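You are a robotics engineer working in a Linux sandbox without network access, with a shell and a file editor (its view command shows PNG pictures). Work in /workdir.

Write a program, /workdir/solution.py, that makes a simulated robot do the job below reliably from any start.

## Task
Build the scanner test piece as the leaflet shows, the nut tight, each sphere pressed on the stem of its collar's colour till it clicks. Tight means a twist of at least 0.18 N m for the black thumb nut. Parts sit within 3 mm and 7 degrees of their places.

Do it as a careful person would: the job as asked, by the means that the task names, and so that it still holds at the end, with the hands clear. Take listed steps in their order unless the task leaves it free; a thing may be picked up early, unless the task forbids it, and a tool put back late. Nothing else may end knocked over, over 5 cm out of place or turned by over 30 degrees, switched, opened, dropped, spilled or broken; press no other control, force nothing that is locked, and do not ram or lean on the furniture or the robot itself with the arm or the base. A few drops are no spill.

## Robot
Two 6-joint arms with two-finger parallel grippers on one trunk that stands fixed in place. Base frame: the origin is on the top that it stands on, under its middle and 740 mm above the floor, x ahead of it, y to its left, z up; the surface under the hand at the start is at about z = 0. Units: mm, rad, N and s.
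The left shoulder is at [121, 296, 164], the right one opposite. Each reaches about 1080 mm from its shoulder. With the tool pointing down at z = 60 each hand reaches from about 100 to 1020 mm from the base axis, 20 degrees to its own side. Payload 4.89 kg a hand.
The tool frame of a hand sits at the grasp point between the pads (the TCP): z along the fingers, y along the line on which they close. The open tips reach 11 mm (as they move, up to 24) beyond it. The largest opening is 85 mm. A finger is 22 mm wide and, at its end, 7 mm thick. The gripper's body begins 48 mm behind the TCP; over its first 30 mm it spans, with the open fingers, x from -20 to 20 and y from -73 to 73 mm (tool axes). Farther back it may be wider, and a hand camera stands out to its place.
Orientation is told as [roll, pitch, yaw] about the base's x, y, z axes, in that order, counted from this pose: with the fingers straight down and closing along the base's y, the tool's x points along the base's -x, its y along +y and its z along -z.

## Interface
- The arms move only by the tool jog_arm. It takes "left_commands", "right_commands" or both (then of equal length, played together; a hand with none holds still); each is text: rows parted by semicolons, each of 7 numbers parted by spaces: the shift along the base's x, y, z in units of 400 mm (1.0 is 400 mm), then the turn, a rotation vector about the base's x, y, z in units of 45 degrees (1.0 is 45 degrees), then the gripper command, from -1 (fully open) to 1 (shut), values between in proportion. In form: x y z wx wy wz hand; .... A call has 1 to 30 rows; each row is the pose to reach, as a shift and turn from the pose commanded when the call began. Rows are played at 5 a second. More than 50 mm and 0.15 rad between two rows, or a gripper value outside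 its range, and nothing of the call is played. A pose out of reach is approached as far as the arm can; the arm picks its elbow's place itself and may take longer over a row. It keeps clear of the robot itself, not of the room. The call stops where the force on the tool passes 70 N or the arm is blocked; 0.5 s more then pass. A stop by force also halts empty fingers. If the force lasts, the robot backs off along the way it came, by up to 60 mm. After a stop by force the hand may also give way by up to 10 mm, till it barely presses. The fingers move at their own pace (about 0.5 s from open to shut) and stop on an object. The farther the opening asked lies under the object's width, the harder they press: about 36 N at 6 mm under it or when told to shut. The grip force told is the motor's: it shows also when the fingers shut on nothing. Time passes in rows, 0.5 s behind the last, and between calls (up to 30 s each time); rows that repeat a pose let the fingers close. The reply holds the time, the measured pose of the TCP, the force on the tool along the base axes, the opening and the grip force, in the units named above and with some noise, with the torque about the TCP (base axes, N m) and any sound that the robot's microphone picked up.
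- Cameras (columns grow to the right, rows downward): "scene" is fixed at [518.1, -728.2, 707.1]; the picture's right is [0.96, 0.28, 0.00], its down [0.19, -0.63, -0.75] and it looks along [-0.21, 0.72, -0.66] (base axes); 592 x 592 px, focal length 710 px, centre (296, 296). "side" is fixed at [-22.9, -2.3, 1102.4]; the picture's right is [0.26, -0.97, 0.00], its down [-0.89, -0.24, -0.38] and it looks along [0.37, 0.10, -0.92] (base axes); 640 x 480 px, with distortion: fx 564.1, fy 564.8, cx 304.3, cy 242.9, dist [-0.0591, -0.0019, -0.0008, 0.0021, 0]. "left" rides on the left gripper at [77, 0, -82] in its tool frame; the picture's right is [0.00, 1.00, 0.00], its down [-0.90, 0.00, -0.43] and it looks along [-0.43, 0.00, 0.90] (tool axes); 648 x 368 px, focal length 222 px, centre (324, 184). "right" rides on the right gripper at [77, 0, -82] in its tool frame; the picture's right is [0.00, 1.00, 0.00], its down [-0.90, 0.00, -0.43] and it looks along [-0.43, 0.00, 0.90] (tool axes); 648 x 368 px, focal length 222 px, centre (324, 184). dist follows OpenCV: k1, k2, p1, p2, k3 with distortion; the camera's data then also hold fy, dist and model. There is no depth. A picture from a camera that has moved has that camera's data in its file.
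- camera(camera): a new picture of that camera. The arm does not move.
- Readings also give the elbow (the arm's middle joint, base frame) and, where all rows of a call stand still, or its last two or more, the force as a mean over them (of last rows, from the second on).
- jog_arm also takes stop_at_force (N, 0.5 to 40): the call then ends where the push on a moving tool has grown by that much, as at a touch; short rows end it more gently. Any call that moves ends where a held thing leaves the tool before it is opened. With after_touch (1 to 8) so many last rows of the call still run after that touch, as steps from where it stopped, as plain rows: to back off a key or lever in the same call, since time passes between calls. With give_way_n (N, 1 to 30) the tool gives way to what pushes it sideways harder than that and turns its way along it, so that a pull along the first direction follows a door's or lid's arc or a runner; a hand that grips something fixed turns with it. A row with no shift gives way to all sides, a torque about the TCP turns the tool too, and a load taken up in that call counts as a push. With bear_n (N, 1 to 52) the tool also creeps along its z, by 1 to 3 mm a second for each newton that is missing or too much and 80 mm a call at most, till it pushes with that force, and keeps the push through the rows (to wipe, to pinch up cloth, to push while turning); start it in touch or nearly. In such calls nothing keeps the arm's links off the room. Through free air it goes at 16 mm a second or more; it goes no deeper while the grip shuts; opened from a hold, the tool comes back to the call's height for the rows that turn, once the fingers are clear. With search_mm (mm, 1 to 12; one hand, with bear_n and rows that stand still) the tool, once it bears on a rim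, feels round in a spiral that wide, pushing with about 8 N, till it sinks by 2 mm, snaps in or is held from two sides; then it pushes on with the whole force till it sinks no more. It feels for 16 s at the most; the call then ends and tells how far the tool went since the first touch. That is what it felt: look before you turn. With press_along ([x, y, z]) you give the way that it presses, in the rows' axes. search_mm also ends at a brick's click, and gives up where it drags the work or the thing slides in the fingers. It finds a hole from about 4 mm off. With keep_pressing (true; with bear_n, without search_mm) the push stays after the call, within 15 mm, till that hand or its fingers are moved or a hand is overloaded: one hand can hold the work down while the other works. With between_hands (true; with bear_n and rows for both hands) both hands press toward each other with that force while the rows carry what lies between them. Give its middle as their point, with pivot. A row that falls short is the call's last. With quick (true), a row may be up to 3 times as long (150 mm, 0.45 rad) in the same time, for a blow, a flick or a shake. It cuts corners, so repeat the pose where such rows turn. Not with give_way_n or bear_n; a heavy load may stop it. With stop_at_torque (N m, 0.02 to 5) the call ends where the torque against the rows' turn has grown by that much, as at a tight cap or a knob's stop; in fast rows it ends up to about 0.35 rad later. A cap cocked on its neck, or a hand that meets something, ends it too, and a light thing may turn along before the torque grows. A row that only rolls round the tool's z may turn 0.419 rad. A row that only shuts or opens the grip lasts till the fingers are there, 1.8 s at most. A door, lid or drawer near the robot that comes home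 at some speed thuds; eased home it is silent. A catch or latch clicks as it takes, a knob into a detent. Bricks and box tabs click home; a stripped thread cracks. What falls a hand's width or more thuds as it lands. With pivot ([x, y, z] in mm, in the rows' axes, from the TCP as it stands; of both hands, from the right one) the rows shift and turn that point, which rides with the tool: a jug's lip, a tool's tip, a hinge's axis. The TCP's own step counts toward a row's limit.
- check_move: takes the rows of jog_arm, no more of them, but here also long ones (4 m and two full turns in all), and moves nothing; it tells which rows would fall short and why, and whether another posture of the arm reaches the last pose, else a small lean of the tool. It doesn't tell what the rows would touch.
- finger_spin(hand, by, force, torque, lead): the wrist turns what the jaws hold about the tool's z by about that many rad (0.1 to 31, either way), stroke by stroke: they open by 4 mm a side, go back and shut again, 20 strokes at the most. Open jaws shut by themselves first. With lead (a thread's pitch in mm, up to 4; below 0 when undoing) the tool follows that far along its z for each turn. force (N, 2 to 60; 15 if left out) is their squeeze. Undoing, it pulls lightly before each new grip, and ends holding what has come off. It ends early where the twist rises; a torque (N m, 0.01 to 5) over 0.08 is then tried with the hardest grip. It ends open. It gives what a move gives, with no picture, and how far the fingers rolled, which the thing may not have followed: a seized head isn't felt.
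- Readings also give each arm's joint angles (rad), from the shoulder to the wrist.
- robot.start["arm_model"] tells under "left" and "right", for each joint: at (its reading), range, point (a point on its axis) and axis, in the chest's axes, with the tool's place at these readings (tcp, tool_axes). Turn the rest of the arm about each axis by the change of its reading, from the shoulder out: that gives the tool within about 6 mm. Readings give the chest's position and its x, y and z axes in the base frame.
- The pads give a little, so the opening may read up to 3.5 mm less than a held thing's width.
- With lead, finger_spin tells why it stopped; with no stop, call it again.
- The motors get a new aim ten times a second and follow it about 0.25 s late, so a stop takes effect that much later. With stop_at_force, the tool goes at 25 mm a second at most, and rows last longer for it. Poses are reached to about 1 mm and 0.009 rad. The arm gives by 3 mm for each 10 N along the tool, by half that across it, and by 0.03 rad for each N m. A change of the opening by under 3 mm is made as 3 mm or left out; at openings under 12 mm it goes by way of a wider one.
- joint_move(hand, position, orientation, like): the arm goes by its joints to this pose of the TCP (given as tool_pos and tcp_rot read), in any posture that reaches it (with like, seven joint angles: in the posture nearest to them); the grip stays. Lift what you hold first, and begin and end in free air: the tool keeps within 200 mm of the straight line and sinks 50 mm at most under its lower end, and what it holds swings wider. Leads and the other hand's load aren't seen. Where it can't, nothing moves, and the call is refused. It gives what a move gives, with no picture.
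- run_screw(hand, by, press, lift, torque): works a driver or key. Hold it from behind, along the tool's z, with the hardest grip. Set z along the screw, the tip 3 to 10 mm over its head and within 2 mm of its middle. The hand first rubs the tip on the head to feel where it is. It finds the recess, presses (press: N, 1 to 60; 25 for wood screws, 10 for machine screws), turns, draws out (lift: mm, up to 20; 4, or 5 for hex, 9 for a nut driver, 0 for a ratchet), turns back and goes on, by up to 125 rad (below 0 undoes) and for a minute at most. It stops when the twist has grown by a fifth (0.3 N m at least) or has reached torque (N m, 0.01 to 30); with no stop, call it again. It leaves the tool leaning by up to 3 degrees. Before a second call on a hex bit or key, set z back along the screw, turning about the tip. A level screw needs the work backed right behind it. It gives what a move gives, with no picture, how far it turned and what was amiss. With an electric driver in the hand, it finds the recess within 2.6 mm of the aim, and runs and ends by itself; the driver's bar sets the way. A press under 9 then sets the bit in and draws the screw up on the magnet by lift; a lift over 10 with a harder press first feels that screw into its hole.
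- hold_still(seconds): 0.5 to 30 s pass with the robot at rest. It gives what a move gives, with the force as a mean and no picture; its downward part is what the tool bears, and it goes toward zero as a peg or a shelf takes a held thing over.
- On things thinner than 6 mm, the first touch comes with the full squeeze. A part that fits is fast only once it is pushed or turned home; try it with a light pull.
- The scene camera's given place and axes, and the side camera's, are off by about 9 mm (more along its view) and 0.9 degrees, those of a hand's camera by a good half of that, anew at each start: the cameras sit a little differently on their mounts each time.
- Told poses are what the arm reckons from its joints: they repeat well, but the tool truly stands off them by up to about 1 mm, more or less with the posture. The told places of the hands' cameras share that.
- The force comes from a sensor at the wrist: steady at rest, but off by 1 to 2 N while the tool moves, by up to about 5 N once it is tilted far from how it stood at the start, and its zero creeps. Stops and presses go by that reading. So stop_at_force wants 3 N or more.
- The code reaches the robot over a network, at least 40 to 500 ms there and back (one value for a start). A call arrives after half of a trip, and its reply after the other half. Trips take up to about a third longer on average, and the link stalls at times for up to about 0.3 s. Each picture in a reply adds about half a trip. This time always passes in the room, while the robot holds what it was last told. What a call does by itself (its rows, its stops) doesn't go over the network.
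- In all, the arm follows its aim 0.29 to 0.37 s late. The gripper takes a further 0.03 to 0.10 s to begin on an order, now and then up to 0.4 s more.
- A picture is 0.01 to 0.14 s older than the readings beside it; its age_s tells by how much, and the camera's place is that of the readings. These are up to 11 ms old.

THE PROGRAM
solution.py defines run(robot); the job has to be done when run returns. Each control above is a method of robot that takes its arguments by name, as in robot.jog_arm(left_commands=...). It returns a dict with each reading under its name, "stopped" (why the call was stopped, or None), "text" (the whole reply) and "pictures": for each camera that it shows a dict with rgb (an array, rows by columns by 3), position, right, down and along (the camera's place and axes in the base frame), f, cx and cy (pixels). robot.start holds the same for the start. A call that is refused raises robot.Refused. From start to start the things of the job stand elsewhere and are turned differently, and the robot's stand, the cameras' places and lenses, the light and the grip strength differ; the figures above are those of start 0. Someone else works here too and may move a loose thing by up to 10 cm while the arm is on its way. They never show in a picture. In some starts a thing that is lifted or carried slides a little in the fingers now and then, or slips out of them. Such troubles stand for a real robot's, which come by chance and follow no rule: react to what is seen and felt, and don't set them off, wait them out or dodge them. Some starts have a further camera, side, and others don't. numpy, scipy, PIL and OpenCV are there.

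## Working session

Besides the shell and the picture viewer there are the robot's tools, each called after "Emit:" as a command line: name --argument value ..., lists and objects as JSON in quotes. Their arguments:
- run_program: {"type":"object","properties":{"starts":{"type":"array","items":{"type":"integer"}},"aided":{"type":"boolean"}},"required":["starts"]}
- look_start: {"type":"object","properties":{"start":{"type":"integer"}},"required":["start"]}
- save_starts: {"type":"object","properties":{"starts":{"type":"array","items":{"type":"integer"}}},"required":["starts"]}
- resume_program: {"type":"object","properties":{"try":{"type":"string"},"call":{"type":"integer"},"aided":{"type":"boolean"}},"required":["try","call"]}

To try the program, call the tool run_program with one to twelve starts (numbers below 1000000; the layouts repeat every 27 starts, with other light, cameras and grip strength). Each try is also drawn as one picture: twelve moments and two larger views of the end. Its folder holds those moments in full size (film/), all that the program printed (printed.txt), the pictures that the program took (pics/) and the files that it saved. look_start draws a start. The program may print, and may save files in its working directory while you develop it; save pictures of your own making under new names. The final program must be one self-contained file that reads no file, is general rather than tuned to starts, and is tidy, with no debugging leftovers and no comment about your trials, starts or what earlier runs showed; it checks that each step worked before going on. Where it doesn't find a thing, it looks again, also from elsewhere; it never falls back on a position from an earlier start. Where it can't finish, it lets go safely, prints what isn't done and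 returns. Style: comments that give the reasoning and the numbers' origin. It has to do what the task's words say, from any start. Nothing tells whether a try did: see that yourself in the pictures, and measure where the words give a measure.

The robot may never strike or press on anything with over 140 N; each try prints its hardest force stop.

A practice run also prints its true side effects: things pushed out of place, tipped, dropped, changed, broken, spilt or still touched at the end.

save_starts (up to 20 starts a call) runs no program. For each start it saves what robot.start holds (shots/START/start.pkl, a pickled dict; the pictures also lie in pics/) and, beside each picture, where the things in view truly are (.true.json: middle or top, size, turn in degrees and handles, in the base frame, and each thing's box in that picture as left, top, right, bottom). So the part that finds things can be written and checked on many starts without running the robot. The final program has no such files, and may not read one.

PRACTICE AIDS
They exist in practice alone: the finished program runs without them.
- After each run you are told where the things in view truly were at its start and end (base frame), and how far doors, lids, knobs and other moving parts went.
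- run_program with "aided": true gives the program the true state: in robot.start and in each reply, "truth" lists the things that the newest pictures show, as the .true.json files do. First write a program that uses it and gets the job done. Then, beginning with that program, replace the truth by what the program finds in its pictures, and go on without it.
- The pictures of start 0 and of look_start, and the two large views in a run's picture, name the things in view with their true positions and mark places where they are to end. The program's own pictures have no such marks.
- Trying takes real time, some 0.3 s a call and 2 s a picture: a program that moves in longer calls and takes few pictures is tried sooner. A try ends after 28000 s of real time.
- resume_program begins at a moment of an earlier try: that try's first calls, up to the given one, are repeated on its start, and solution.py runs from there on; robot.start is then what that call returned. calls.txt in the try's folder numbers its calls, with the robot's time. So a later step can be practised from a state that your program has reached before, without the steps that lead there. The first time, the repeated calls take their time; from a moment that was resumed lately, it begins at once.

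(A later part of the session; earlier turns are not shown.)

```bash
cd /workdir && cat src/30_arm.py
```

```text
# ---------------------------------------------------------------- the arms
# Both arms are mirror images of one 6-joint arm; lengths are those of
# robot.start["arm_model"]. Joint vectors are stacked, one row for each posture.

UPPER_ARM, FOREARM, WRIST, HAND = 425.0, 392.0, 100.0, 242.0
SHOULDER_OUT, ELBOW_OUT, WRIST_OUT = 138.0, 7.0, 134.0   # sideways from the arm's base axis
ARM_FOOT = np.array([60.0, -420.0, 164.0])
MIRROR = {'right': np.array([1.0, 1.0, 1.0]), 'left': np.array([1.0, -1.0, 1.0])}
# The joints' ranges, narrowed to stay off the stretched elbow and the flat wrist.
JOINT_LOW = np.array([-2.9, -1.6, 0.3, -1.1, 0.35, -3.0])
JOINT_HIGH = np.array([2.9, 1.9, 2.83, 4.7, 2.79, 3.0])
JOINT_WEIGHT = np.array([1.0, 1.0, 0.8, 0.6, 0.6, 0.3])   # how much each one sweeps
# The robot refuses poses that bring an arm this near itself, the other arm or the trunk.
OWN_MARGIN, OTHER_MARGIN, TRUNK_MARGIN = 38.0, 18.0, 10.0
# The trunk as rods (ends, radius): its foot, both sides of its bracket, and the leaning mast.
TRUNK = [((0, 0, 0), (0, 0, 40), 56), ((-110, -15, 98), (64, -15, 98), 17), ((-110, 15, 98), (64, 15, 98), 17),
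         ((0, 0, 100), (-215, 0, 850), 22)]
PAD_WIDTH, PAD_THICKNESS, PAD_LENGTH = 22.0, 7.0, 38.0


def tip_reach(gap):
    """How far the fingertips stand beyond the TCP; felt on the table top."""
    return np.interp(gap, [0, 15, 32, 44, 56, 70, 85], [24, 24.4, 23.4, 22.1, 19.8, 16.4, 11.2])


def pad_corners(gap):
    tip = tip_reach(gap)
    return [np.array(list(itertools.product((-PAD_WIDTH / 2, PAD_WIDTH / 2),
                                            (side * gap / 2, side * (gap / 2 + PAD_THICKNESS)),
                                            (tip, tip - PAD_LENGTH)))) for side in (-1, 1)]


@functools.lru_cache(maxsize=64)
def hand_balls(gap):
    """The hand as balls (x, y, z, radius) in the tool frame; all but the pads have some play."""
    h, tip = gap / 2, tip_reach(gap)
    bars = [  # ends as (y, z), radius, half the width along x
        ((h + 3.5, tip - 3.5), (h + 3.5, tip - 35), 3.5, 11),
        ((h + 9, tip - 11), (h + 10, tip - 33), 5.5, 10),
        ((h + 10, tip - 44), (h + 26, tip - 52), 9.5, 17),
        ((h + 28, tip - 60), (57 + 0.1 * h, -67 - 0.55 * h), 10.5, 16),
        ((h + 9, tip - 50), (14, -72), 9.5, 21)]
    balls = []
    for a, b, radius, half in bars:
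        for (y, z), side in itertools.product(along(a, b, 1.5 * radius), (-1, 1)):
            balls += [(x, side * y, z, radius) for x in along(radius - half, half - radius, 1.5 * radius)]
    for side in (-1, 1):
        balls += [(x, side * y, tip, 0) for x in (-11, -4, 4, 11) for y in (h, h + PAD_THICKNESS)]
        balls += [(x, side * (h + 3.5), z, 0) for x in (-11.5, 11.5) for z in tip - np.array([0, 7])]
        balls += [(0, side * 8, -70, 25), (0, side * 24, -88, 26), (-40, side * 9, -93, 18),
                  (-40, side * 9, -110, 18)]
    balls += [(0, 0, z, 44) for z in (-118, -145, -172, -200)]
    balls += [(80, 0, -95, 24), (52, 0, -110, 14)]   # the camera and its stalk
    return np.array(balls, float)


def links(hand, joints):
    """The tool's poses, and the arm's links as rods (one end, other end, radius)."""
    q = np.atleast_2d(joints)
    cos, sin = np.cos(q[:, 0]), np.sin(q[:, 0])
    out, side = np.c_[cos, sin, 0 * cos], np.c_[-sin, cos, 0 * cos]

    def leaning(by):
        return np.sin(by)[:, None] * out + np.cos(by)[:, None] * Z

    upper, fore = leaning(q[:, 1]), leaning(q[:, 1] + q[:, 2])
    wrist = leaning(q[:, 1] + q[:, 2] - q[:, 3] + np.pi / 2)
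    foot = ARM_FOOT + 0 * out
    shoulder = foot + SHOULDER_OUT * side
    elbow = foot + ELBOW_OUT * side + UPPER_ARM * upper
    first = elbow + FOREARM * fore
    second = first + (WRIST_OUT - ELBOW_OUT) * side
    centre = second + WRIST * wrist
    z = np.cos(q[:, 4:5]) * side + np.sin(q[:, 4:5]) * np.cross(side, wrist)
    x = -np.cos(q[:, 5:6]) * wrist - np.sin(q[:, 5:6]) * np.cross(z, wrist)
    m = MIRROR[hand]
    tool = frame(np.stack([x * m, np.cross(z * m, x * m), z * m], 2), (centre + HAND * z) * m)
    rods = [(foot - 150 * Z, foot + 20 * Z, 62), (shoulder - 100 * side, shoulder + 20 * side, 60),
            (shoulder, shoulder + 400 * upper, 50), (elbow + 20 * side, elbow + 140 * side, 55),
            (elbow, first, 38), (first - 20 * side, first + 120 * side, 40),
            (second - 10 * wrist, centre + 10 * wrist, 40), (centre - 20 * z, centre + 20 * z, 40)]
    return tool, [(a * m, b * m, r) for a, b, r in rods]


def joints_for(hand, poses):
    """Postures for tool poses, elbow up; rows of NaN where there is none."""
    poses, m = np.reshape(poses, (-1, 4, 4)), MIRROR[hand]
    x, z = poses[:, :3, 0] * m, poses[:, :3, 2] * m
    centre = poses[:, :3, 3] * m - HAND * z - ARM_FOOT
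    with np.errstate(invalid='ignore', divide='ignore'):
        radius = length(centre[:, :2])
        q1 = np.arctan2(centre[:, 1], centre[:, 0]) - np.arcsin(WRIST_OUT / radius)
        out, side = np.c_[np.cos(q1), np.sin(q1), 0 * q1], np.c_[-np.sin(q1), np.cos(q1), 0 * q1]
        q5 = np.arccos(np.sum(z * side, 1))
        wrist = np.cross(z, side) / np.sin(q5)[:, None]
        ahead, up = np.sum((centre - WRIST * wrist) * out, 1), (centre - WRIST * wrist)[:, 2]
        q3 = np.arccos((ahead ** 2 + up ** 2 - UPPER_ARM ** 2 - FOREARM ** 2) / (2 * UPPER_ARM * FOREARM))
        q2 = np.arctan2(ahead, up) - np.arctan2(FOREARM * np.sin(q3), UPPER_ARM + FOREARM * np.cos(q3))
        q4 = q2 + q3 + np.pi / 2 - np.arctan2(np.sum(wrist * out, 1), wrist[:, 2])
        q4 = (q4 - JOINT_LOW[3]) % (2 * np.pi) + JOINT_LOW[3]
        q6 = np.arctan2(-np.sum(x * np.cross(z, wrist), 1), -np.sum(x * wrist, 1))
        q = np.c_[q1, q2, q3, q4, q5, q6]
        # Close to the base axis the first joint would have to whirl.
        q[~(np.all((q > JOINT_LOW) & (q < JOINT_HIGH), 1) & (radius > WRIST_OUT + 25))] = np.nan
    return q


def rod_distance(points, a, b, radius):
    """Points (postures, points, 3) from a rod that is fixed or has one place for each posture."""
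    a, way = np.reshape(a, (-1, 1, 3)), np.reshape(np.subtract(b, a), (-1, 1, 3))
    offset = points - a
    share = np.clip(np.sum(offset * way, 2) / np.sum(way * way, 2), 0, 1)
    return length(offset - share[..., None] * way) - radius


def rod_balls(rods):
    """Rods as rows of balls: centres (postures, balls, 3) and radii."""
    centres, radii = [], []
    for a, b, radius in rods:
        a, b = np.atleast_2d(a), np.atleast_2d(b)
        count = int(length(b[0] - a[0]) / (0.7 * radius)) + 2
        centres.append(np.linspace(a, b, count, axis=1))
        radii += [radius] * count
    return np.concatenate(centres, 1), np.array(radii, float)


class Arm:
    """One arm: its readings, the pose last commanded, and the calls that move it."""

    def __init__(self, robot, hand):
        self.robot, self.hand = robot, hand
        self.load = None   # (part, the part's pose in the tool frame) while it holds one
        self.taken_at = None   # the tool's pose when it took that part
        self.mount, self.cast = np.eye(4), np.ones(3)   # its camera: error of the told pose, and tint
        self.zero, self.snaps = np.zeros(3), 0          # the force read in free air; snaps heard
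        self.read(robot.start)
        self.aim, self.opening = self.tool.copy(), 85.0

    def read(self, reply):
        def value(name):
            return np.array(reply[f'{self.hand}_{name}'], float)

        self.tool = frame(Rotation.from_euler('xyz', value('tcp_rot')).as_matrix() @ DOWN, value('tool_pos'))
        self.joints = value('joint angles')[[0, 1, 3, 4, 5, 6]]
        self.force, self.gap = value('contact_force') - self.zero, float(value('finger_gap'))
        self.snaps += bool(re.search('heard:.*(snap|click)', reply.get('text', '')))

    def call(self, control, **arguments):
        try:
            reply = control(**arguments)
        except self.robot.Refused as refusal:
            raise Trouble(f'the robot refused: {refusal}') from refusal
        self.read(reply)
        return reply

    def tare(self):
        self.zero, self.force = self.zero + self.force, np.zeros(3)

    def grips(self, part):
        """Whether the opening is that of the part; the pads give by up to 3.5 mm."""
        return -4.5 < self.gap - part.width < 2.5

    def rods(self):
        """The whole arm as it stands, for the other one to avoid."""
        hand = [((0, 0, -200), (0, 0, -90), 44), ((-45, 0, -100), (80, 0, -95), 26),
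                ((0, -52, -70), (0, 52, -70), 32), ((0, -48, -10), (0, 48, -10), 32)]
        tool, rods = links(self.hand, self.joints)
        return rods + [(apply(tool[0], a), apply(tool[0], b), r) for a, b, r in hand]

    def play(self, poses, opening=None, in_air=False, **options):
        """One jog through the poses. Returns the reply."""
        if opening is not None:
            self.opening = float(np.clip(opening, 0, 85))
        rows = [np.r_[(pose[:3, 3] - self.aim[:3, 3]) / 400,
                      turn_vector(pose[:3, :3] @ self.aim[:3, :3].T) / (np.pi / 4),
                      1 - self.opening / 42.5] for pose in poses]
        text = ';'.join(' '.join(f'{value:.5f}' for value in row) for row in rows)
        reply = self.call(self.robot.jog_arm, **{f'{self.hand}_commands': text}, **options)
        # Rows count from the commanded pose, which is not told. It is the last
        # row's, unless the call ended early or the robot steered by itself.
        if in_air:
            self.tare()
        free = self.yielded(-self.force)
        if reply['stopped'] or 'bear_n' in options or length(free[:3, 3] - poses[-1][:3, 3]) > 3:
            self.aim = free
        else:
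            self.aim = blend(poses[-1], free, 0.25)   # the tool scatters about the aim
        return reply

    def yielded(self, force, pose=None):
        """Where a force would push the tool: it gives 0.3 mm/N along itself, half that across."""
        pose = self.tool if pose is None else pose
        return shift(pose[:3, :3] @ (force @ pose[:3, :3] * (0.15, 0.15, 0.3))) @ pose

    def line(self, pose, step=30.0, rest=0, **options):
        """Straight to the pose, in rows of so many mm, and then still for some rows."""
        count = max(length(pose[:3, 3] - self.aim[:3, 3]) / step,
                    length(turn_vector(pose[:3, :3] @ self.aim[:3, :3].T)) / 0.12)
        count = int(np.clip(np.ceil(count), 1, 30 - rest))
        poses = [blend(self.aim, pose, (k + 1) / count) for k in range(count)]
        return self.play(poses + [pose] * rest, **options)

    def fingers(self, opening):
        return self.play([self.aim] * 4, opening)

    def follow(self, path, opening=None):
        """Along a path of postures, in rows under the limits of 50 mm and 0.15 rad."""
        rows = [self.aim]
        for a, b in zip(path, path[1:]):
            poses = links(self.hand, along(a, b, 0.008))[0]
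            for pose, ahead in zip(poses, poses[1:]):
                if (length(ahead[:3, 3] - rows[-1][:3, 3]) > 44
                        or length(turn_vector(ahead[:3, :3] @ rows[-1][:3, :3].T)) > 0.14):
                    rows.append(pose)
            rows += [poses[-1]] * 2   # the arm lags, and would cut the corner
        rows = rows[1:]
        while rows:
            # 21 rows turn by less than half a turn, which a rotation vector can still tell.
            batch, rows = rows[:21], rows[21:]
            reply = self.play(batch, opening, in_air=True)
            if reply['stopped'] or length(self.tool[:3, 3] - batch[-1][:3, 3]) > 4:
                raise Trouble(f'the {self.hand} arm was held up: {reply["stopped"] or "it fell short"}')


def blend(a, b, share):
    rotation = turn(share * turn_vector(b[:3, :3] @ a[:3, :3].T)) @ a[:3, :3]
    return frame(rotation, a[:3, 3] + share * (b[:3, 3] - a[:3, 3]))


# ---------------------------------------------------------------- the room

CEILING = 700.0        # under the wall shelf, which begins at about 760
LINK_PLAY = 12.0       # the links keep this much more from things than the fingertips
PATH_CLEARANCE = 20.0
HORIZON = 25.0         # greater distances are all the same to the planner


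class Room:
    """What is known to stand about, and ways for an arm between it."""

    def __init__(self, arms):
        self.arms, self.things = arms, []
        self.unseen = None                        # a block that stands for parts whose place is not known
        self.walls = np.array([np.inf, np.inf])   # x of the one ahead, y of the one to the left
        self.random = np.random.default_rng(0)

    def other(self, arm):
        return self.arms['left' if arm.hand == 'right' else 'right']

    def distance(self, points, skip=(), horizon=HORIZON):
        result = np.minimum(points[:, 2], horizon)
        result = np.minimum(result, np.minimum(CEILING - points[:, 2], (self.walls - points[:, :2]).min(1)))
        for thing in (*self.things, self.unseen):
            if thing and thing.pose is not None and thing not in skip:
                result = np.minimum(result, thing.distance(points, horizon))
        return result

    def hand_clearance(self, poses, gap, skip=()):
        balls = hand_balls(gap)
        return self.ball_clearance(carried(poses, balls[:, :3]), balls[:, 3], skip)

    def ball_clearance(self, centres, radii, skip):
        distance = self.distance(centres.reshape(-1, 3), skip, HORIZON + radii.max())
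        return (distance.reshape(centres.shape[:2]) - radii).min(1, initial=HORIZON)

    def body_slack(self, arm, joints, gap):
        """How much nearer the arm could come to the robot itself before it is refused."""
        tool, rods = links(arm.hand, joints)
        balls = hand_balls(gap)
        balls = np.vstack([balls[balls[:, 3] > 5], balls[balls[:, 3] == 0]])
        hand = carried(tool, balls[:, :3])
        hand_radii = balls[:, 3] * 0.9   # without the play
        wrist, wrist_radii = rod_balls(rods[5:])
        upper, upper_radii = rod_balls(rods[2:5])
        slack = np.full(len(tool), np.inf)
        for centres, radii, own in ((hand, hand_radii, rods[:3]), (wrist, wrist_radii, rods[:3]),
                                    (upper, upper_radii, [])):
            for others, margin in ((own, OWN_MARGIN), (self.other(arm).rods(), OTHER_MARGIN), (TRUNK, TRUNK_MARGIN)):
                for rod in others:
                    slack = np.minimum(slack, (rod_distance(centres, *rod) - radii).min(1) - margin)
        return np.minimum(slack, (rod_distance(hand, *rods[4]) - hand_radii).min(1) - 15)

    def clearance(self, arm, joints, gap, skip=(), load=None, slack=0.0):
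        """For each posture, the least distance to the room; -inf where the robot is in its own way."""
        joints = np.atleast_2d(joints)
        result = np.full(len(joints), -np.inf)
        good = np.flatnonzero(~np.isnan(joints[:, 0]))
        if len(good):
            good = good[self.body_slack(arm, joints[good], gap) > slack]
        if len(good):
            tool, rods = links(arm.hand, joints[good])
            centres, radii = rod_balls(rods[2:])
            if load:
                skip = (*skip, load[0])
            result[good] = np.minimum(self.hand_clearance(tool, gap, skip),
                                      self.ball_clearance(centres, radii + LINK_PLAY, skip))
            if load:
                skin = carried(tool @ load[1], load[0].skin)
                result[good] = np.minimum(result[good], self.ball_clearance(skin, 0 * skin[0, :, 0], skip))
        return result

    def path(self, arm, goal, gap):
        """Postures from where the arm is to the goal, straight between them in joint space."""
        start = joints_for(arm.hand, arm.aim)[0]
        ends = np.array([arm.joints if np.isnan(start[0]) else start, goal])
        end_poses = links(arm.hand, ends)[0]
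        slack = min(self.body_slack(arm, ends, gap).min(), 0) - 1.5

        def room_at(joints, skip):
            return self.clearance(arm, joints, gap, skip, arm.load, slack)

        # A hand that is already down among the unseen things can only heed the known ones.
        skip = () if room_at(ends, ()).min() > 0 else (self.unseen,)
        end_room = np.minimum(room_at(ends, skip), PATH_CLEARANCE)

        def free(a, b):
            q = along(a * JOINT_WEIGHT, b * JOINT_WEIGHT, 0.02) / JOINT_WEIGHT
            tool = links(arm.hand, q)[0]
            # The ends may lie close to things; the clearance has to grow away from them.
            away = length(tool[:, None, :3, 3] - end_poses[:, :3, 3])
            need = np.minimum((end_room - 0.5 + 0.12 * away).min(1), PATH_CLEARANCE)
            if np.isnan(joints_for(arm.hand, tool[1:])).any():
                return False
            return all(np.all(room_at(q[rows], skip) >= need[rows]) for rows in (slice(None, None, 4), slice(None)))

        if free(*ends):
            return list(ends)
        for rise in (40, 90, 150, 220):
            over = joints_for(arm.hand, shift(rise * Z) @ end_poses)
            way = [ends[0], *over[~np.isnan(over[:, 0])], ends[1]]
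            if all(free(a, b) for a, b in zip(way, way[1:])):
                return shortened(way, free)
        return shortened(self.explore(ends, free), free)

    def explore(self, ends, free):
        """Grows a tree of postures from each end till the two meet."""
        trees = [[[end]] for end in ends]   # each node is the way from its root
        low = np.maximum(ends.min(0) - 0.8, JOINT_LOW)
        high = np.minimum(ends.max(0) + 0.8, JOINT_HIGH)

        def nearest(tree, q):
            return min(tree, key=lambda way: length((way[-1] - q) * JOINT_WEIGHT))

        for attempt in range(700):
            grown, waiting = trees[attempt % 2], trees[1 - attempt % 2]
            q = self.random.uniform(low, high)
            way = nearest(grown, q)
            q = way[-1] + (q - way[-1]) * min(1, 0.45 / length((q - way[-1]) * JOINT_WEIGHT))
            if free(way[-1], q):
                grown.append(way + [q])
                rest = nearest(waiting, q)
                if free(q, rest[-1]):
                    return (grown[-1] + rest[::-1])[::-1 if attempt % 2 else 1]
        raise Trouble('no clear way for the arm')

    def go(self, arm, pose, opening=None):
        """Takes the tool to a pose in free air. The fingers travel at the narrower of their two openings."""
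        goal = joints_for(arm.hand, pose)[0]
        if self.clearance(arm, goal, min(arm.gap, opening or 85), (self.unseen,), slack=-5)[0] < -5:
            raise Trouble('a pose is out of reach, or too near something')
        if opening is not None and opening < arm.opening:
            arm.follow(self.path(arm, goal, opening), opening)
        else:
            arm.follow(self.path(arm, goal, arm.gap))
            if opening is not None and opening > arm.opening:
                arm.fingers(opening)


def shortened(way, free):
    result, at = [way[0]], 0
    while at < len(way) - 1:
        at = next(k for k in range(len(way) - 1, at, -1) if k == at + 1 or free(way[at], way[k]))
        result.append(way[at])
    return result
```

```bash
cd /workdir && ls; ls -d */018* 2>/dev/null | head -3; cat dev/sum.py; cat dev/build.py
```

```text
dev
ov.py
ov2.py
pics
runs
shots
solution.py
src
src_013
src_015
start0
v
runs/018_start45
runs/018_start46
runs/018_start47
"""sum.py <run prefix>: what is out of the ordinary in each trace"""
import sys,re,glob,numpy as np
for f in [f for a in sys.argv[1:] for f in sorted(glob.glob(f'/workdir/runs/{a}*/trace.txt'))]:
    print('==',f.split('/')[-2]); part=''; n=0
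    for l in open(f):
        l=l.rstrip(); show=False
        m=re.search(r'(inspect|pregrasp|in hand|set|hold) (\w+ step plate|thumb nut|cone|\w+ stem|\w+ sphere)',l)
        if m: part=m[2]
        v=[np.array(x.split(),float) for x in re.findall(r'\[([-\d. e]+)\]',l)]
        if re.search('TROUBLE|aside|search|push |shoved|heard: (?!snap)',l) or ('STOPPED' in l and 'twist' not in l): show=True
        elif ' in hand ' in l: show=np.abs(v[0]).max()>2 or np.abs(v[1]).max()>5
        elif ' inspect ' in l: show=np.linalg.norm(v[1])>4
        elif ' pregrasp ' in l: show=np.linalg.norm(v[0])>1.5
        elif ' lower 7' in l or ' lower 9' in l or ' press 18' in l or ' press 26' in l or ' press 36' in l: show=True; l+=' '+part
        elif ' hold ' in l: show=' False ' in l or 'inf' in l or float(l.split('True')[1].split()[0])>7
        elif ' set ' in l: show=bool(re.search(r' set \D+ 2 ',l))
        elif ' recognise ' in l: show=l.endswith('False')
        elif ' stem False' in l: show=True
        if 'no place to look' in l: show=False
        if show:
            n+=1
            if n<=14: print('  ',l[:170])
    if n>14: print('   ...',n-14,'more')
"""dev: with tracing; final: without the lines marked #dev"""
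import sys,glob
def build(dev=True):
    s=''.join(open(f).read() for f in sorted(glob.glob('/workdir/src/*.py')))
    if dev: return s+open('/workdir/dev/log.py').read()
    return ''.join(l for l in s.splitlines(True) if not l.rstrip().endswith('#dev'))
if __name__=='__main__':
    s=build(sys.argv[1]=='dev'); compile(s,'solution.py','exec'); open('/workdir/solution.py','w').write(s); print(len(s.splitlines()),'lines')
```

```bash
cd /workdir && cat src/40_vision.py
```

```text
# ---------------------------------------------------------------- pictures

# The hand camera in the tool frame: the picture's right, down and line of sight.
CAMERA = frame(np.c_[Y, (-0.9026, 0, -0.4305), (-0.4305, 0, 0.9026)], (77, 0, -82))
TABLE_GREEN = np.array([0.748, 1.0, 0.929])   # the table's colour under white light
HUES = {RED: (-20, 12), ORANGE: (12, 35), YELLOW: (35, 70), GREEN: (105, 160), BLUE: (195, 245)}
# The mix of red, green and blue that sets each colour off from grey and from the table.
TINTS = {RED: (1, -0.5, -0.5), ORANGE: (1, -0.2, -0.8), YELLOW: (0.6, 0.4, -1), GREEN: (-0.2, 1, -0.8),
         BLUE: (-0.2, -0.8, 1), DARK: (-0.2, -0.4, -0.3)}


def sample(image, pixels, nearest=False, outside=0):
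    """The image at pixel places of any shape."""
    flat = np.reshape(pixels, (-1, 2)).astype(np.float32)
    rows = np.resize(flat, (len(flat) // 1024 + 1, 1024, 2))   # remap wants under 32767 a side
    values = cv2.remap(image, rows, None, cv2.INTER_NEAREST if nearest else cv2.INTER_LINEAR,
                       borderValue=outside)
    return values.reshape(rows.size // 2, -1)[:len(flat)].reshape(np.shape(pixels)[:-1] + image.shape[2:])


def flat_grid(xs, ys, z):
    return np.stack(np.broadcast_arrays(np.asarray(xs, float)[None], np.asarray(ys, float)[:, None], z), -1)


class View:
    """A hand camera's picture, balanced to white, with a colour label for each pixel."""

    def __init__(self, arm, picture, rods):
        self.arm, self.gap, self.rods, self.rgb = arm, arm.gap, rods, picture['rgb']
        # The camera is placed from the tool's reading, so that the error of this
        # reading drops out of a short move to what the picture shows.
        self.tool = arm.tool.copy()
        self.told = self.tool @ CAMERA
        self.focal, self.centre = picture['f'], np.array([picture['cx'], picture['cy']]) - 0.5
        self.develop()

    def develop(self):
        """Applies what is known so far of the camera's mount and colour cast."""
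        self.pose = self.told @ self.arm.mount
        self.place, self.world = self.pose[:3, 3], inverse(self.pose)
        self.image = cv2.GaussianBlur((self.rgb / self.arm.cast).astype(np.float32), (0, 0), 0.6)
        hue, saturation, value = cv2.split(cv2.cvtColor(self.image, cv2.COLOR_RGB2HSV))
        self.labels = np.where((saturation < 0.13) & (value > 95), LIGHT, OTHER).astype(np.uint8)
        self.labels[(value < 95) & (saturation * value < 22)] = DARK
        self.labels[(abs(hue - 165) < 25) & (abs(saturation - 0.3) < 0.15) & (value > 50)] = TABLE
        for label, (low, high) in HUES.items():
            self.labels[((hue - low) % 360 < high - low) & (saturation > 0.48) & (saturation * value > 20)] = label
        self.slopes = [cv2.Sobel(self.image, -1, dx, 1 - dx, scale=1 / 8) for dx in (1, 0)]
        # How far the camera sees at each pixel before the robot itself is in the way.
        centres, radii = rod_balls(self.rods)
        hand = hand_balls(self.gap)
        hand = hand[(hand[:, 2] > -95) & (hand[:, 0] < 30)]   # the rest is beside the lens
        centres = np.vstack([centres[0], apply(self.tool, hand[:, :3])])
        radii = np.r_[radii + 18, hand[:, 3] + 1]   # the arms' feet flare out
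        ranges, shell = length(centres - self.place), Ball(1.08, 0).skin()   # a hull as large as the unit ball
        self.sight = np.full(self.labels.shape, 1e4, np.float32)
        for k in np.argsort(-ranges):
            self.paint(self.sight, centres[k] + radii[k] * shell, ranges[k])

    def project(self, points):
        local = apply(self.world, points)
        ahead = local[..., 2:]
        return np.where(ahead > 5, self.focal * local[..., :2] / np.maximum(ahead, 5) + self.centre, -9999.0)

    def paint(self, image, points, value):
        """Fills the convex hull of the points."""
        pixels = self.project(points)
        pixels = pixels[pixels[:, 0] > -9999]
        if len(pixels) > 2:
            cv2.fillConvexPoly(image, cv2.convexHull(np.rint(pixels).astype(np.int32)), value)

    def without(self, things, grow=2.0):
        """The labels with the robot and these things blanked out."""
        labels = np.where(self.sight < 1e4, HIDDEN, self.labels).astype(np.uint8)
        for thing in things:
            for piece in thing.pieces:
                skin = piece.skin()
                self.paint(labels, apply(thing.pose, skin + grow * np.sign(np.round(skin - piece.middle, 3))), HIDDEN)
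        return labels

    def label_at(self, points, labels=None):
        pixels = self.project(points)
        found = sample(self.labels if labels is None else labels, pixels, True, HIDDEN)
        return np.where(length(points - self.place) > sample(self.sight, pixels, True), HIDDEN, found)


def colour_cast(views):
    """The camera's tint, from the table, which fills much of these pictures."""
    rgb = np.vstack([view.rgb[::4, ::4].reshape(-1, 3) for view in views]) + 1.0
    ratios = rgb / rgb[:, 1:2]
    table = (rgb[:, 1] > 90) & (abs(ratios - TABLE_GREEN).max(1) < 0.12)
    if table.mean() < 0.05:
        raise Trouble('the table was not seen')
    return np.median(ratios[table], 0) / TABLE_GREEN


# ----------------------------------------------------- the room and the base

CELL = 2.5   # of the plan views, mm
PLAN_X, PLAN_Y = np.arange(0, 900, CELL), np.arange(-750, 950, CELL)


def plan_view(views, z):
    """For each label, the share of the views that show it at each cell of a level plane."""
    seen = np.array([view.label_at(flat_grid(PLAN_X, PLAN_Y, z)) for view in views])
    count = np.sum(seen != HIDDEN, 0)
    return [(np.sum(seen == label, 0) / np.maximum(count, 1)).astype(np.float32) for label in range(HIDDEN)]


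def best_rectangle(inside, outside, half, yaws, where, rim=10):
    """The pose at which a rectangle holds most of one map, and a rim round it most of another."""
    best = (-np.inf, None)
    size = [int(round(h / CELL)) * 2 + 1 for h in half]
    for yaw in yaws:
        # Turn the maps, so that the rectangle is upright and its sums are box filters.
        pose = level(*np.mean(where, 1), 0, yaw)
        reach = np.arange(-(r := length(np.ptp(where, axis=1)) / 2 + max(half) + rim), r, CELL)
        grid = apply(pose, flat_grid(reach, reach, 0))
        cells = (grid[..., :2] - (PLAN_X[0], PLAN_Y[0])) / CELL

        def band(values, wide, narrow):
            sums = [cv2.boxFilter(values, -1, (size[0] + 2 * n, size[1] + 2 * n), normalize=False) for n in (wide, narrow)]
            areas = [(size[0] + 2 * n) * (size[1] + 2 * n) for n in (wide, narrow)]
            return (sums[0] - sums[1]) / (areas[0] - areas[1])

        cells_wide = int(rim / CELL)
        inner = sample(inside, cells)
        score = (band(inner, 0, -cells_wide) + band(sample(outside, cells), cells_wide, 0)
                 + cv2.blur(inner, size) / 2)
        score[np.any((grid[..., :2] < np.min(where, 1)) | (grid[..., :2] > np.max(where, 1)), -1)] = -np.inf
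        at = np.unravel_index(np.argmax(score), score.shape)
        if score[at] > best[0]:
            best = (score[at], level(*grid[at], yaw))
    return best


def dots_seen(view, base_pose, radius, labels=None):
    """The white dots found within so many mm of where the base's pose puts them, as (numbers, pixels)."""
    step, half = 0.5, 7.0
    near, far = np.arange(-half, half + 0.1, step), np.arange(-half - radius, half + radius + 0.1, step)
    disc = np.clip(0.5 + (3 - length(flat_grid(near, near, 0))) / 1.2, 0, 1).astype(np.float32)
    numbers, pixels = [], []
    for number, dot in enumerate(DOTS):
        patch = sample(view.image, view.project(apply(base_pose, dot + flat_grid(far, far, 0)))).min(2)
        match = cv2.matchTemplate(patch, disc, cv2.TM_CCOEFF_NORMED)
        row, column = np.unravel_index(np.argmax(match[1:-1, 1:-1]), np.subtract(match.shape, 2)) + np.array([1, 1])
        # The peak's place between the cells, from a parabola through its neighbours.
        peak = [at + (a - c) / (2 * min(a - 2 * b + c, -1e-6)) for at, (a, b, c) in
                ((column, match[row, column - 1:column + 2]), (row, match[row - 1:row + 2, column]))]
        point = apply(base_pose, dot + (*(step * np.array(peak) - radius), 0))
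        if (match[row, column] > 0.85 and np.ptp(patch[row:row + len(near), column:column + len(near)]) > 40
                and np.all(view.label_at(point + 4 * around(4), labels) != HIDDEN)):
            numbers.append(number)
            pixels.append(view.project(point))
    return np.array(numbers, int), np.reshape(pixels, (-1, 2))


def nudge(values):
    return frame(turn(values[3:]), values[:3])


def calibrate(views, base_pose):
    """Fits the base's pose and this hand's camera mount to the dots in its views; returns the pose."""
    arm = views[0].arm
    for radius in (16, 6, 2.5):
        seen = [dots_seen(view, base_pose, radius) for view in views]
        if sum(len(numbers) >= 3 for numbers, _ in seen) < 3:
            raise Trouble('too few of the dots on the base were seen')

        def misses(x):
            pose, rows = base_pose @ level(*x[6:8], 0, x[8]), [x[:6] / (10, 10, 10, 0.02, 0.02, 0.02) * 0.3]
            for view, (numbers, pixels) in zip(views, seen):
                local = apply(inverse(view.told @ nudge(x[:6])) @ pose, DOTS[numbers])
                rows.append((view.focal * local[:, :2] / local[:, 2:] + view.centre - pixels).ravel())
            return np.concatenate(rows)

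        start = np.r_[arm.mount[:3, 3], turn_vector(arm.mount[:3, :3]), 0, 0, 0]
        x = least_squares(misses, start, loss='soft_l1', f_scale=0.3, x_scale='jac').x
        arm.mount = nudge(x[:6])
        note('calibrate', arm.hand, x, np.std(misses(x)[6:]), len(misses(x)) // 2 - 3)  #dev
        base_pose = base_pose @ level(*x[6:8], 0, x[8])
        for view in views:
            view.develop()
    return base_pose


def base_in(view, base_pose, things):
    """The base's pose as this one picture has it, and so free of the arm's error in this posture."""
    numbers, pixels = dots_seen(view, base_pose, 5, view.without(things))
    if len(numbers) < 2:
        return None

    def misses(x):
        seen = view.project(apply(base_pose @ nudge(x), DOTS[numbers]))
        return np.r_[(seen - pixels).ravel(), 0.25 * x / (1.5, 1.5, 0.6, 0.002, 0.002, 0.01)]

    result = least_squares(misses, np.zeros(6), loss='soft_l1', f_scale=0.4, x_scale='jac')
    note('base_in', numbers, result.x[:3], np.degrees(result.x[3:]), np.abs(result.fun[:-6]).max())  #dev
    return base_pose @ nudge(result.x) if np.median(np.abs(result.fun[:-6])) < 0.6 else None


def find_base(views):
    """The base's pose to a few mm: a dark slab, turned so that the rings have their colours."""
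    shares = plan_view(views, BASE_TOP)
    _, pose = best_rectangle(shares[DARK], 1 - shares[DARK] - shares[OTHER], (130, 80), np.radians(range(0, 180, 3)),
                             ((100, 520), (-260, 260)))

    def rings(pose):
        near = flat_grid(np.arange(-22, 23, 2), np.arange(-22, 23, 2), 0)
        return sum(sample(shares[colour], (apply(pose, near + (*at, 0))[..., :2] - (PLAN_X[0], PLAN_Y[0])) / CELL).sum()
                   for colour, at, _, _ in COLOURS.values())

    return max((pose, pose @ level(0, 0, 0, np.pi)), key=rings)


def find_walls(views):
    """x of the wall ahead and y of the one to the left: where the table ends."""
    table = cv2.erode((plan_view(views, 0.0)[TABLE] > 0.5).astype(np.uint8), np.ones((3, 3)))
    return np.array([cells[np.flatnonzero(table.sum(axis) > 12)[-1]] + CELL for axis, cells in enumerate((PLAN_X, PLAN_Y))])


def find_leaflet(views, wall):
    """Its pose, from the straight edge along which it meets the table."""
    table = plan_view(views, 0.0)[TABLE]
    _, pose = best_rectangle(1 - table, table, (20, 210), np.radians(np.arange(-10, 10.1, 0.5)),
                             ((380, wall - 100), (-300, 300)))
    return pose @ shift(-20 * X) @ LEAFLET_LEAN


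def find_board(board, views, side):
    shares = plan_view(views, BOARD_TOP)
    _, pose = best_rectangle(shares[LIGHT], shares[TABLE], (130, 115), np.radians(range(-30, 31, 2)),
                             ((150, 480), (side * 80, side * 520)))
    return fit(board, pose, views, (20, 20, 0, 0, 0, 0.2), reaches=(6, 4, 2, 2))


# ------------------------------------------------- fitting shapes to edges

def in_sight(points, eye, distance, steps):
    """Which points the eye sees, past whatever the distance function stands for."""
    probes = points[:, None] + unit(eye - points)[:, None] * steps[:, None]
    return distance(probes.reshape(-1, 3), 1.0).reshape(len(points), len(steps)).min(1) > -0.3


class Edges:
    """The edges that a thing at a pose shows in a view: points, their normals in the picture, weights."""

    def __init__(self, thing, pose, view, others=()):
        eye, rows = apply(inverse(pose), view.place), []
        for piece in thing.pieces:
            points, ways, outline = piece.edges(eye)
            rows.append(np.c_[points, ways, np.where(outline, 1, 0.5)])
        rows = np.vstack(rows)
        if len(thing.pieces) > 1:
            rows = rows[in_sight(rows[:, :3], eye, thing.local_distance, np.arange(0.9, 7, 0.5) ** 2)]
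        line = along(apply(pose, thing.middle), view.place, 10)
        for other in others:
            if other is not thing and other.distance(line, 200).min() < thing.reach:
                rows = rows[in_sight(apply(pose, rows[:, :3]), view.place, other.distance, np.arange(1, 220, 4))]
        self.view, self.points, self.weights = view, apply(pose, rows[:, :3]), rows[:, 6]
        ways = unit(view.project(self.points + 0.1 * rows[:, 3:6] @ pose[:3, :3].T) - view.project(self.points))
        self.normals = ways[:, ::-1] * (1, -1)
        # To either side of each edge, is the thing's own colour due?
        across = 1.6 * self.normals @ view.pose[:3, :2].T
        self.sides = np.stack([self.points + across, self.points - across])
        self.due = coloured(thing, eye, apply(inverse(pose), self.sides.reshape(-1, 3))).reshape(2, -1)
        self.tints = np.outer(self.due[0] * 1.0 - self.due[1], TINTS.get(thing.colour, (0, 0, 0))).astype(np.float32)

    def contrast(self, pixels):
        """How sharply the picture changes across each edge, less its change along it.

        Where the thing's colour ends, only that colour counts, so that shadows do not mislead.
        """
        right, down = (sample(slope, pixels) for slope in self.view.slopes)
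        u, v = self.normals.T[..., None].astype(np.float32)
        across, lengthwise = right * u + down * v, right * v - down * u
        tinted = np.sum(across * self.tints, -1) - np.abs(np.sum(lengthwise * self.tints, -1))
        return np.maximum(np.where(self.tints.any(1), 2 * tinted, length(across) - length(lengthwise)), 0)


def coloured(thing, eye, points):
    """Whether the eye first meets a piece of the thing's own colour on its way to each point."""
    depth, own = np.full(len(points), np.inf), np.zeros(len(points), bool)
    if thing.colour in TINTS:
        probes = (points[:, None] + unit(points - eye)[:, None] * np.arange(-30, 31, 1.5)[:, None]).reshape(-1, 3)
        for piece in thing.pieces:
            if not isinstance(piece, Hole):
                inside = piece.distance(probes).reshape(len(points), 41) < 0
                first = np.where(inside.any(1), np.argmax(inside, 1), np.inf)
                own, depth = np.where(first < depth, piece.colour == thing.colour, own), np.minimum(first, depth)
    return own


def sureness(strength):
    """From 0 to 1. Grain makes about 2 grey levels a pixel, a faint edge about 8."""
    return strength / (strength + 8)


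def likeness(part, pose, views, others=(), offsets=np.zeros((1, 3))):
    """From 0 to 1, how well the pictures show the part at this pose, for each offset from it."""
    edge, edge_count, agreed, disputed = np.zeros((4, len(offsets)))
    for view in views:
        edges = Edges(part, pose, view, others)
        points = edges.points + offsets[:, None]
        seen = edges.weights * (view.label_at(points) != HIDDEN)
        edge += np.sum(seen * sureness(edges.contrast(view.project(points))), 1)
        edge_count += seen.sum(1)
        labels = view.label_at(edges.sides + offsets[:, None, None])
        agreed += np.sum(edges.due & (labels == part.colour), (1, 2))
        disputed += np.sum((edges.due != (labels == part.colour)) & (labels != HIDDEN), (1, 2))
    colour = (agreed + 2) / (agreed + disputed / 2 + 4) if part.colour else 1
    return edge / (edge_count + 8) * colour


def fit(thing, pose, views, spread=(10, 10, 10, 0.5, 0.5, 0.5), anchor=None, others=(), reaches=(4, 3, 2, 1.2, 1)):
    """Moves the pose till the thing's edges lie on edges in the pictures.

    spread: how far it is expected to be off, along and about the anchor's axes.
    reaches: how many mm each round looks to either side for an edge.
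    """
    anchor = shift(apply(pose, thing.middle)) if anchor is None else anchor
    start, x, prior = pose, np.zeros(6), np.diag(1 / np.maximum(spread, 1e-5) ** 2)
    for reach in reaches:
        slopes, misses, weights = [np.zeros((0, 6))], [[]], [[]]
        for view in views:
            edges = Edges(thing, pose, view, others)
            points, normals, local = edges.points, edges.normals, apply(view.world, edges.points)
            scale = view.focal / max(length(apply(pose, thing.middle) - view.place), 50)   # pixels a mm
            window = max(reach * scale, 1.5) + 0.5
            offsets = along(-window, window, 0.5)
            profile = edges.contrast(view.project(points) + offsets[:, None, None] * normals).T
            left, middle, right = profile[:, :-2], profile[:, 1:-1], profile[:, 2:]
            merit = sureness(middle) * (middle > left) * (middle >= right) * np.exp(-0.7 * (offsets[1:-1] / window) ** 2)
            at = np.arange(len(points)), np.argmax(merit, 1)
            between = (left[at] - right[at]) / (2 * np.minimum(left[at] - 2 * middle[at] + right[at], -1e-6))
            miss = offsets[1:-1][at[1]] + np.clip(between, -0.5, 0.5) * (offsets[1] - offsets[0])
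            depth = np.maximum(local[:, 2:], 5)
            push = view.focal / depth * np.c_[normals, -np.sum(normals * local[:, :2], 1) / depth[:, 0]] @ view.pose[:3, :3].T
            lever = points - anchor[:3, 3] - anchor[:3, :3] @ x[:3]
            slopes.append(np.c_[push @ anchor[:3, :3], np.cross(lever, push) @ anchor[:3, :3]] / scale)
            misses.append(miss / scale)
            weights.append(edges.weights * merit[at] ** 2 * (view.label_at(points) != HIDDEN) * scale ** 2)
        slopes, misses, weights = np.vstack(slopes), np.concatenate(misses), np.concatenate(weights)
        step = np.zeros(6)
        for tolerance in reach * np.array([1.0, 0.6, 0.4, 0.3]):
            # Neighbouring points share their errors, so each is trusted to a pixel only.
            trust = weights / (1 + ((misses - slopes @ step) / tolerance) ** 2) ** 2
            step = np.linalg.solve(slopes.T * trust @ slopes + prior, slopes.T * trust @ misses - prior @ x)
        x = np.r_[x[:3] + step[:3], turn_vector(turn(step[3:]) @ turn(x[3:]))]
        pose = anchor @ nudge(x) @ inverse(anchor) @ start
    return pose


# ------------------------------------------------------------ finding parts

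def resting_turns(part):
    """The ways the part may lie: flat, or propped on a board's edge, or on its side."""
    if part.kind == 'plate':
        return [turn(yaw * Z) for yaw in np.radians(np.arange(0, 90, 9))]
    tilts = {'nut': {20: 6, 43: 10, 90: 8}, 'cone': {18: 8, 110: 12}, 'stem': {90: 24},
             'sphere': {40: 8, 73: 14, 102: 12}}[part.kind]
    return [np.eye(3)] + [turn(np.radians(tilt) * axis) for tilt, count in tilts.items() for axis in around(count)]


def rested(part, pose):
    """The pose, raised where the pictures' error has sunk it into the table, a board or the base."""
    sunk = np.array([0, BOARD_TOP, BASE_TOP]) - apply(pose, part.skin)[:, 2].min()
    return shift(sunk[(sunk > 0) & (sunk < 2)].sum() * Z) @ pose


def clues(part, views, base, known):
    """Spots where the part's colour, or a plate's hole, shows in several views; the best first."""
    spots = []
    # A dropped part may lie on the base; but that is as dark as the nut.
    known = [*known, base if part.colour == DARK else make_fittings(base.pose)]
    for z in {'stem': (40.0, 10.0), 'sphere': (14.0,)}.get(part.kind, (17.0,)):
        grid = flat_grid(PLAN_X[:300], PLAN_Y, 10.0)
        on_base = base.distance(grid.reshape(-1, 3), 1.0).reshape(grid.shape[:2]) < 0
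        grid[..., 2] = z + on_base * (BASE_TOP - BOARD_TOP / 2)
        votes, count = np.zeros((2, *grid.shape[:2]), np.float32)
        for view in views:
            pixels = view.project(grid)
            labels = view.label_at(grid, view.without(known))
            near = (length(grid - view.place) < 1.8 * view.place[2]) & (labels != HIDDEN)
            if part.kind == 'plate':
                # The hole is darker than every point of a ring on the plate's top.
                grey = cv2.GaussianBlur(sample(view.image, pixels).min(2) * near, (0, 0), 0.8)
                ring = np.zeros((11, 11), np.uint8)
                cv2.circle(ring, (5, 5), 5, 1)
                vote = np.clip((cv2.erode(grey, ring) - grey) / 60, 0, 1)
            else:
                vote = cv2.blur((labels == part.colour).astype(np.float32), (7, 7))
            votes += vote * near
            count += near
        votes = cv2.GaussianBlur(votes / (count + 1), (0, 0), 1.2)
        peaks = (votes == cv2.dilate(votes, np.ones((13, 13)))) & (votes > 0.004)
        spots += zip(votes[peaks], grid[peaks])
    return [spot for _, spot in sorted(spots, key=lambda pair: -pair[0])]


def best_views(views, spot, count=4):
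    showing = [view for view in views if np.mean(view.label_at(spot + 12 * around(6)) != HIDDEN) > 0.6]
    return sorted(showing, key=lambda view: length(view.place - spot))[:count]


def match(part, spot, views, base, others):
    """The part's best pose near a spot, and its likeness."""
    views = best_views(views, spot)
    span = np.arange(-15, 15.1, 2.5) if part.kind == 'sphere' else np.arange(-8, 8.1, 2)
    floors = (0.0, BOARD_TOP, BASE_TOP) if base.distance(spot[None] * (1, 1, 0))[0] < 12 else (0.0, BOARD_TOP)
    offsets = np.vstack([flat_grid(span, span, floor).reshape(-1, 3) for floor in floors])
    guesses = []
    for rotation in resting_turns(part):
        pose = frame(rotation, (*(spot - rotation @ part.marked.middle)[:2], -(part.skin @ rotation[2]).min()))
        scores = likeness(part, pose, views, offsets=offsets)
        guesses.append((scores.max(), shift(offsets[np.argmax(scores)]) @ pose))
    poses = [fit(part, pose, views, others=others) for _, pose in sorted(guesses, key=lambda pair: -pair[0])[:3]]
    return max(((likeness(part, pose, views, others)[0], pose) for pose in poses), key=lambda pair: pair[0])
```

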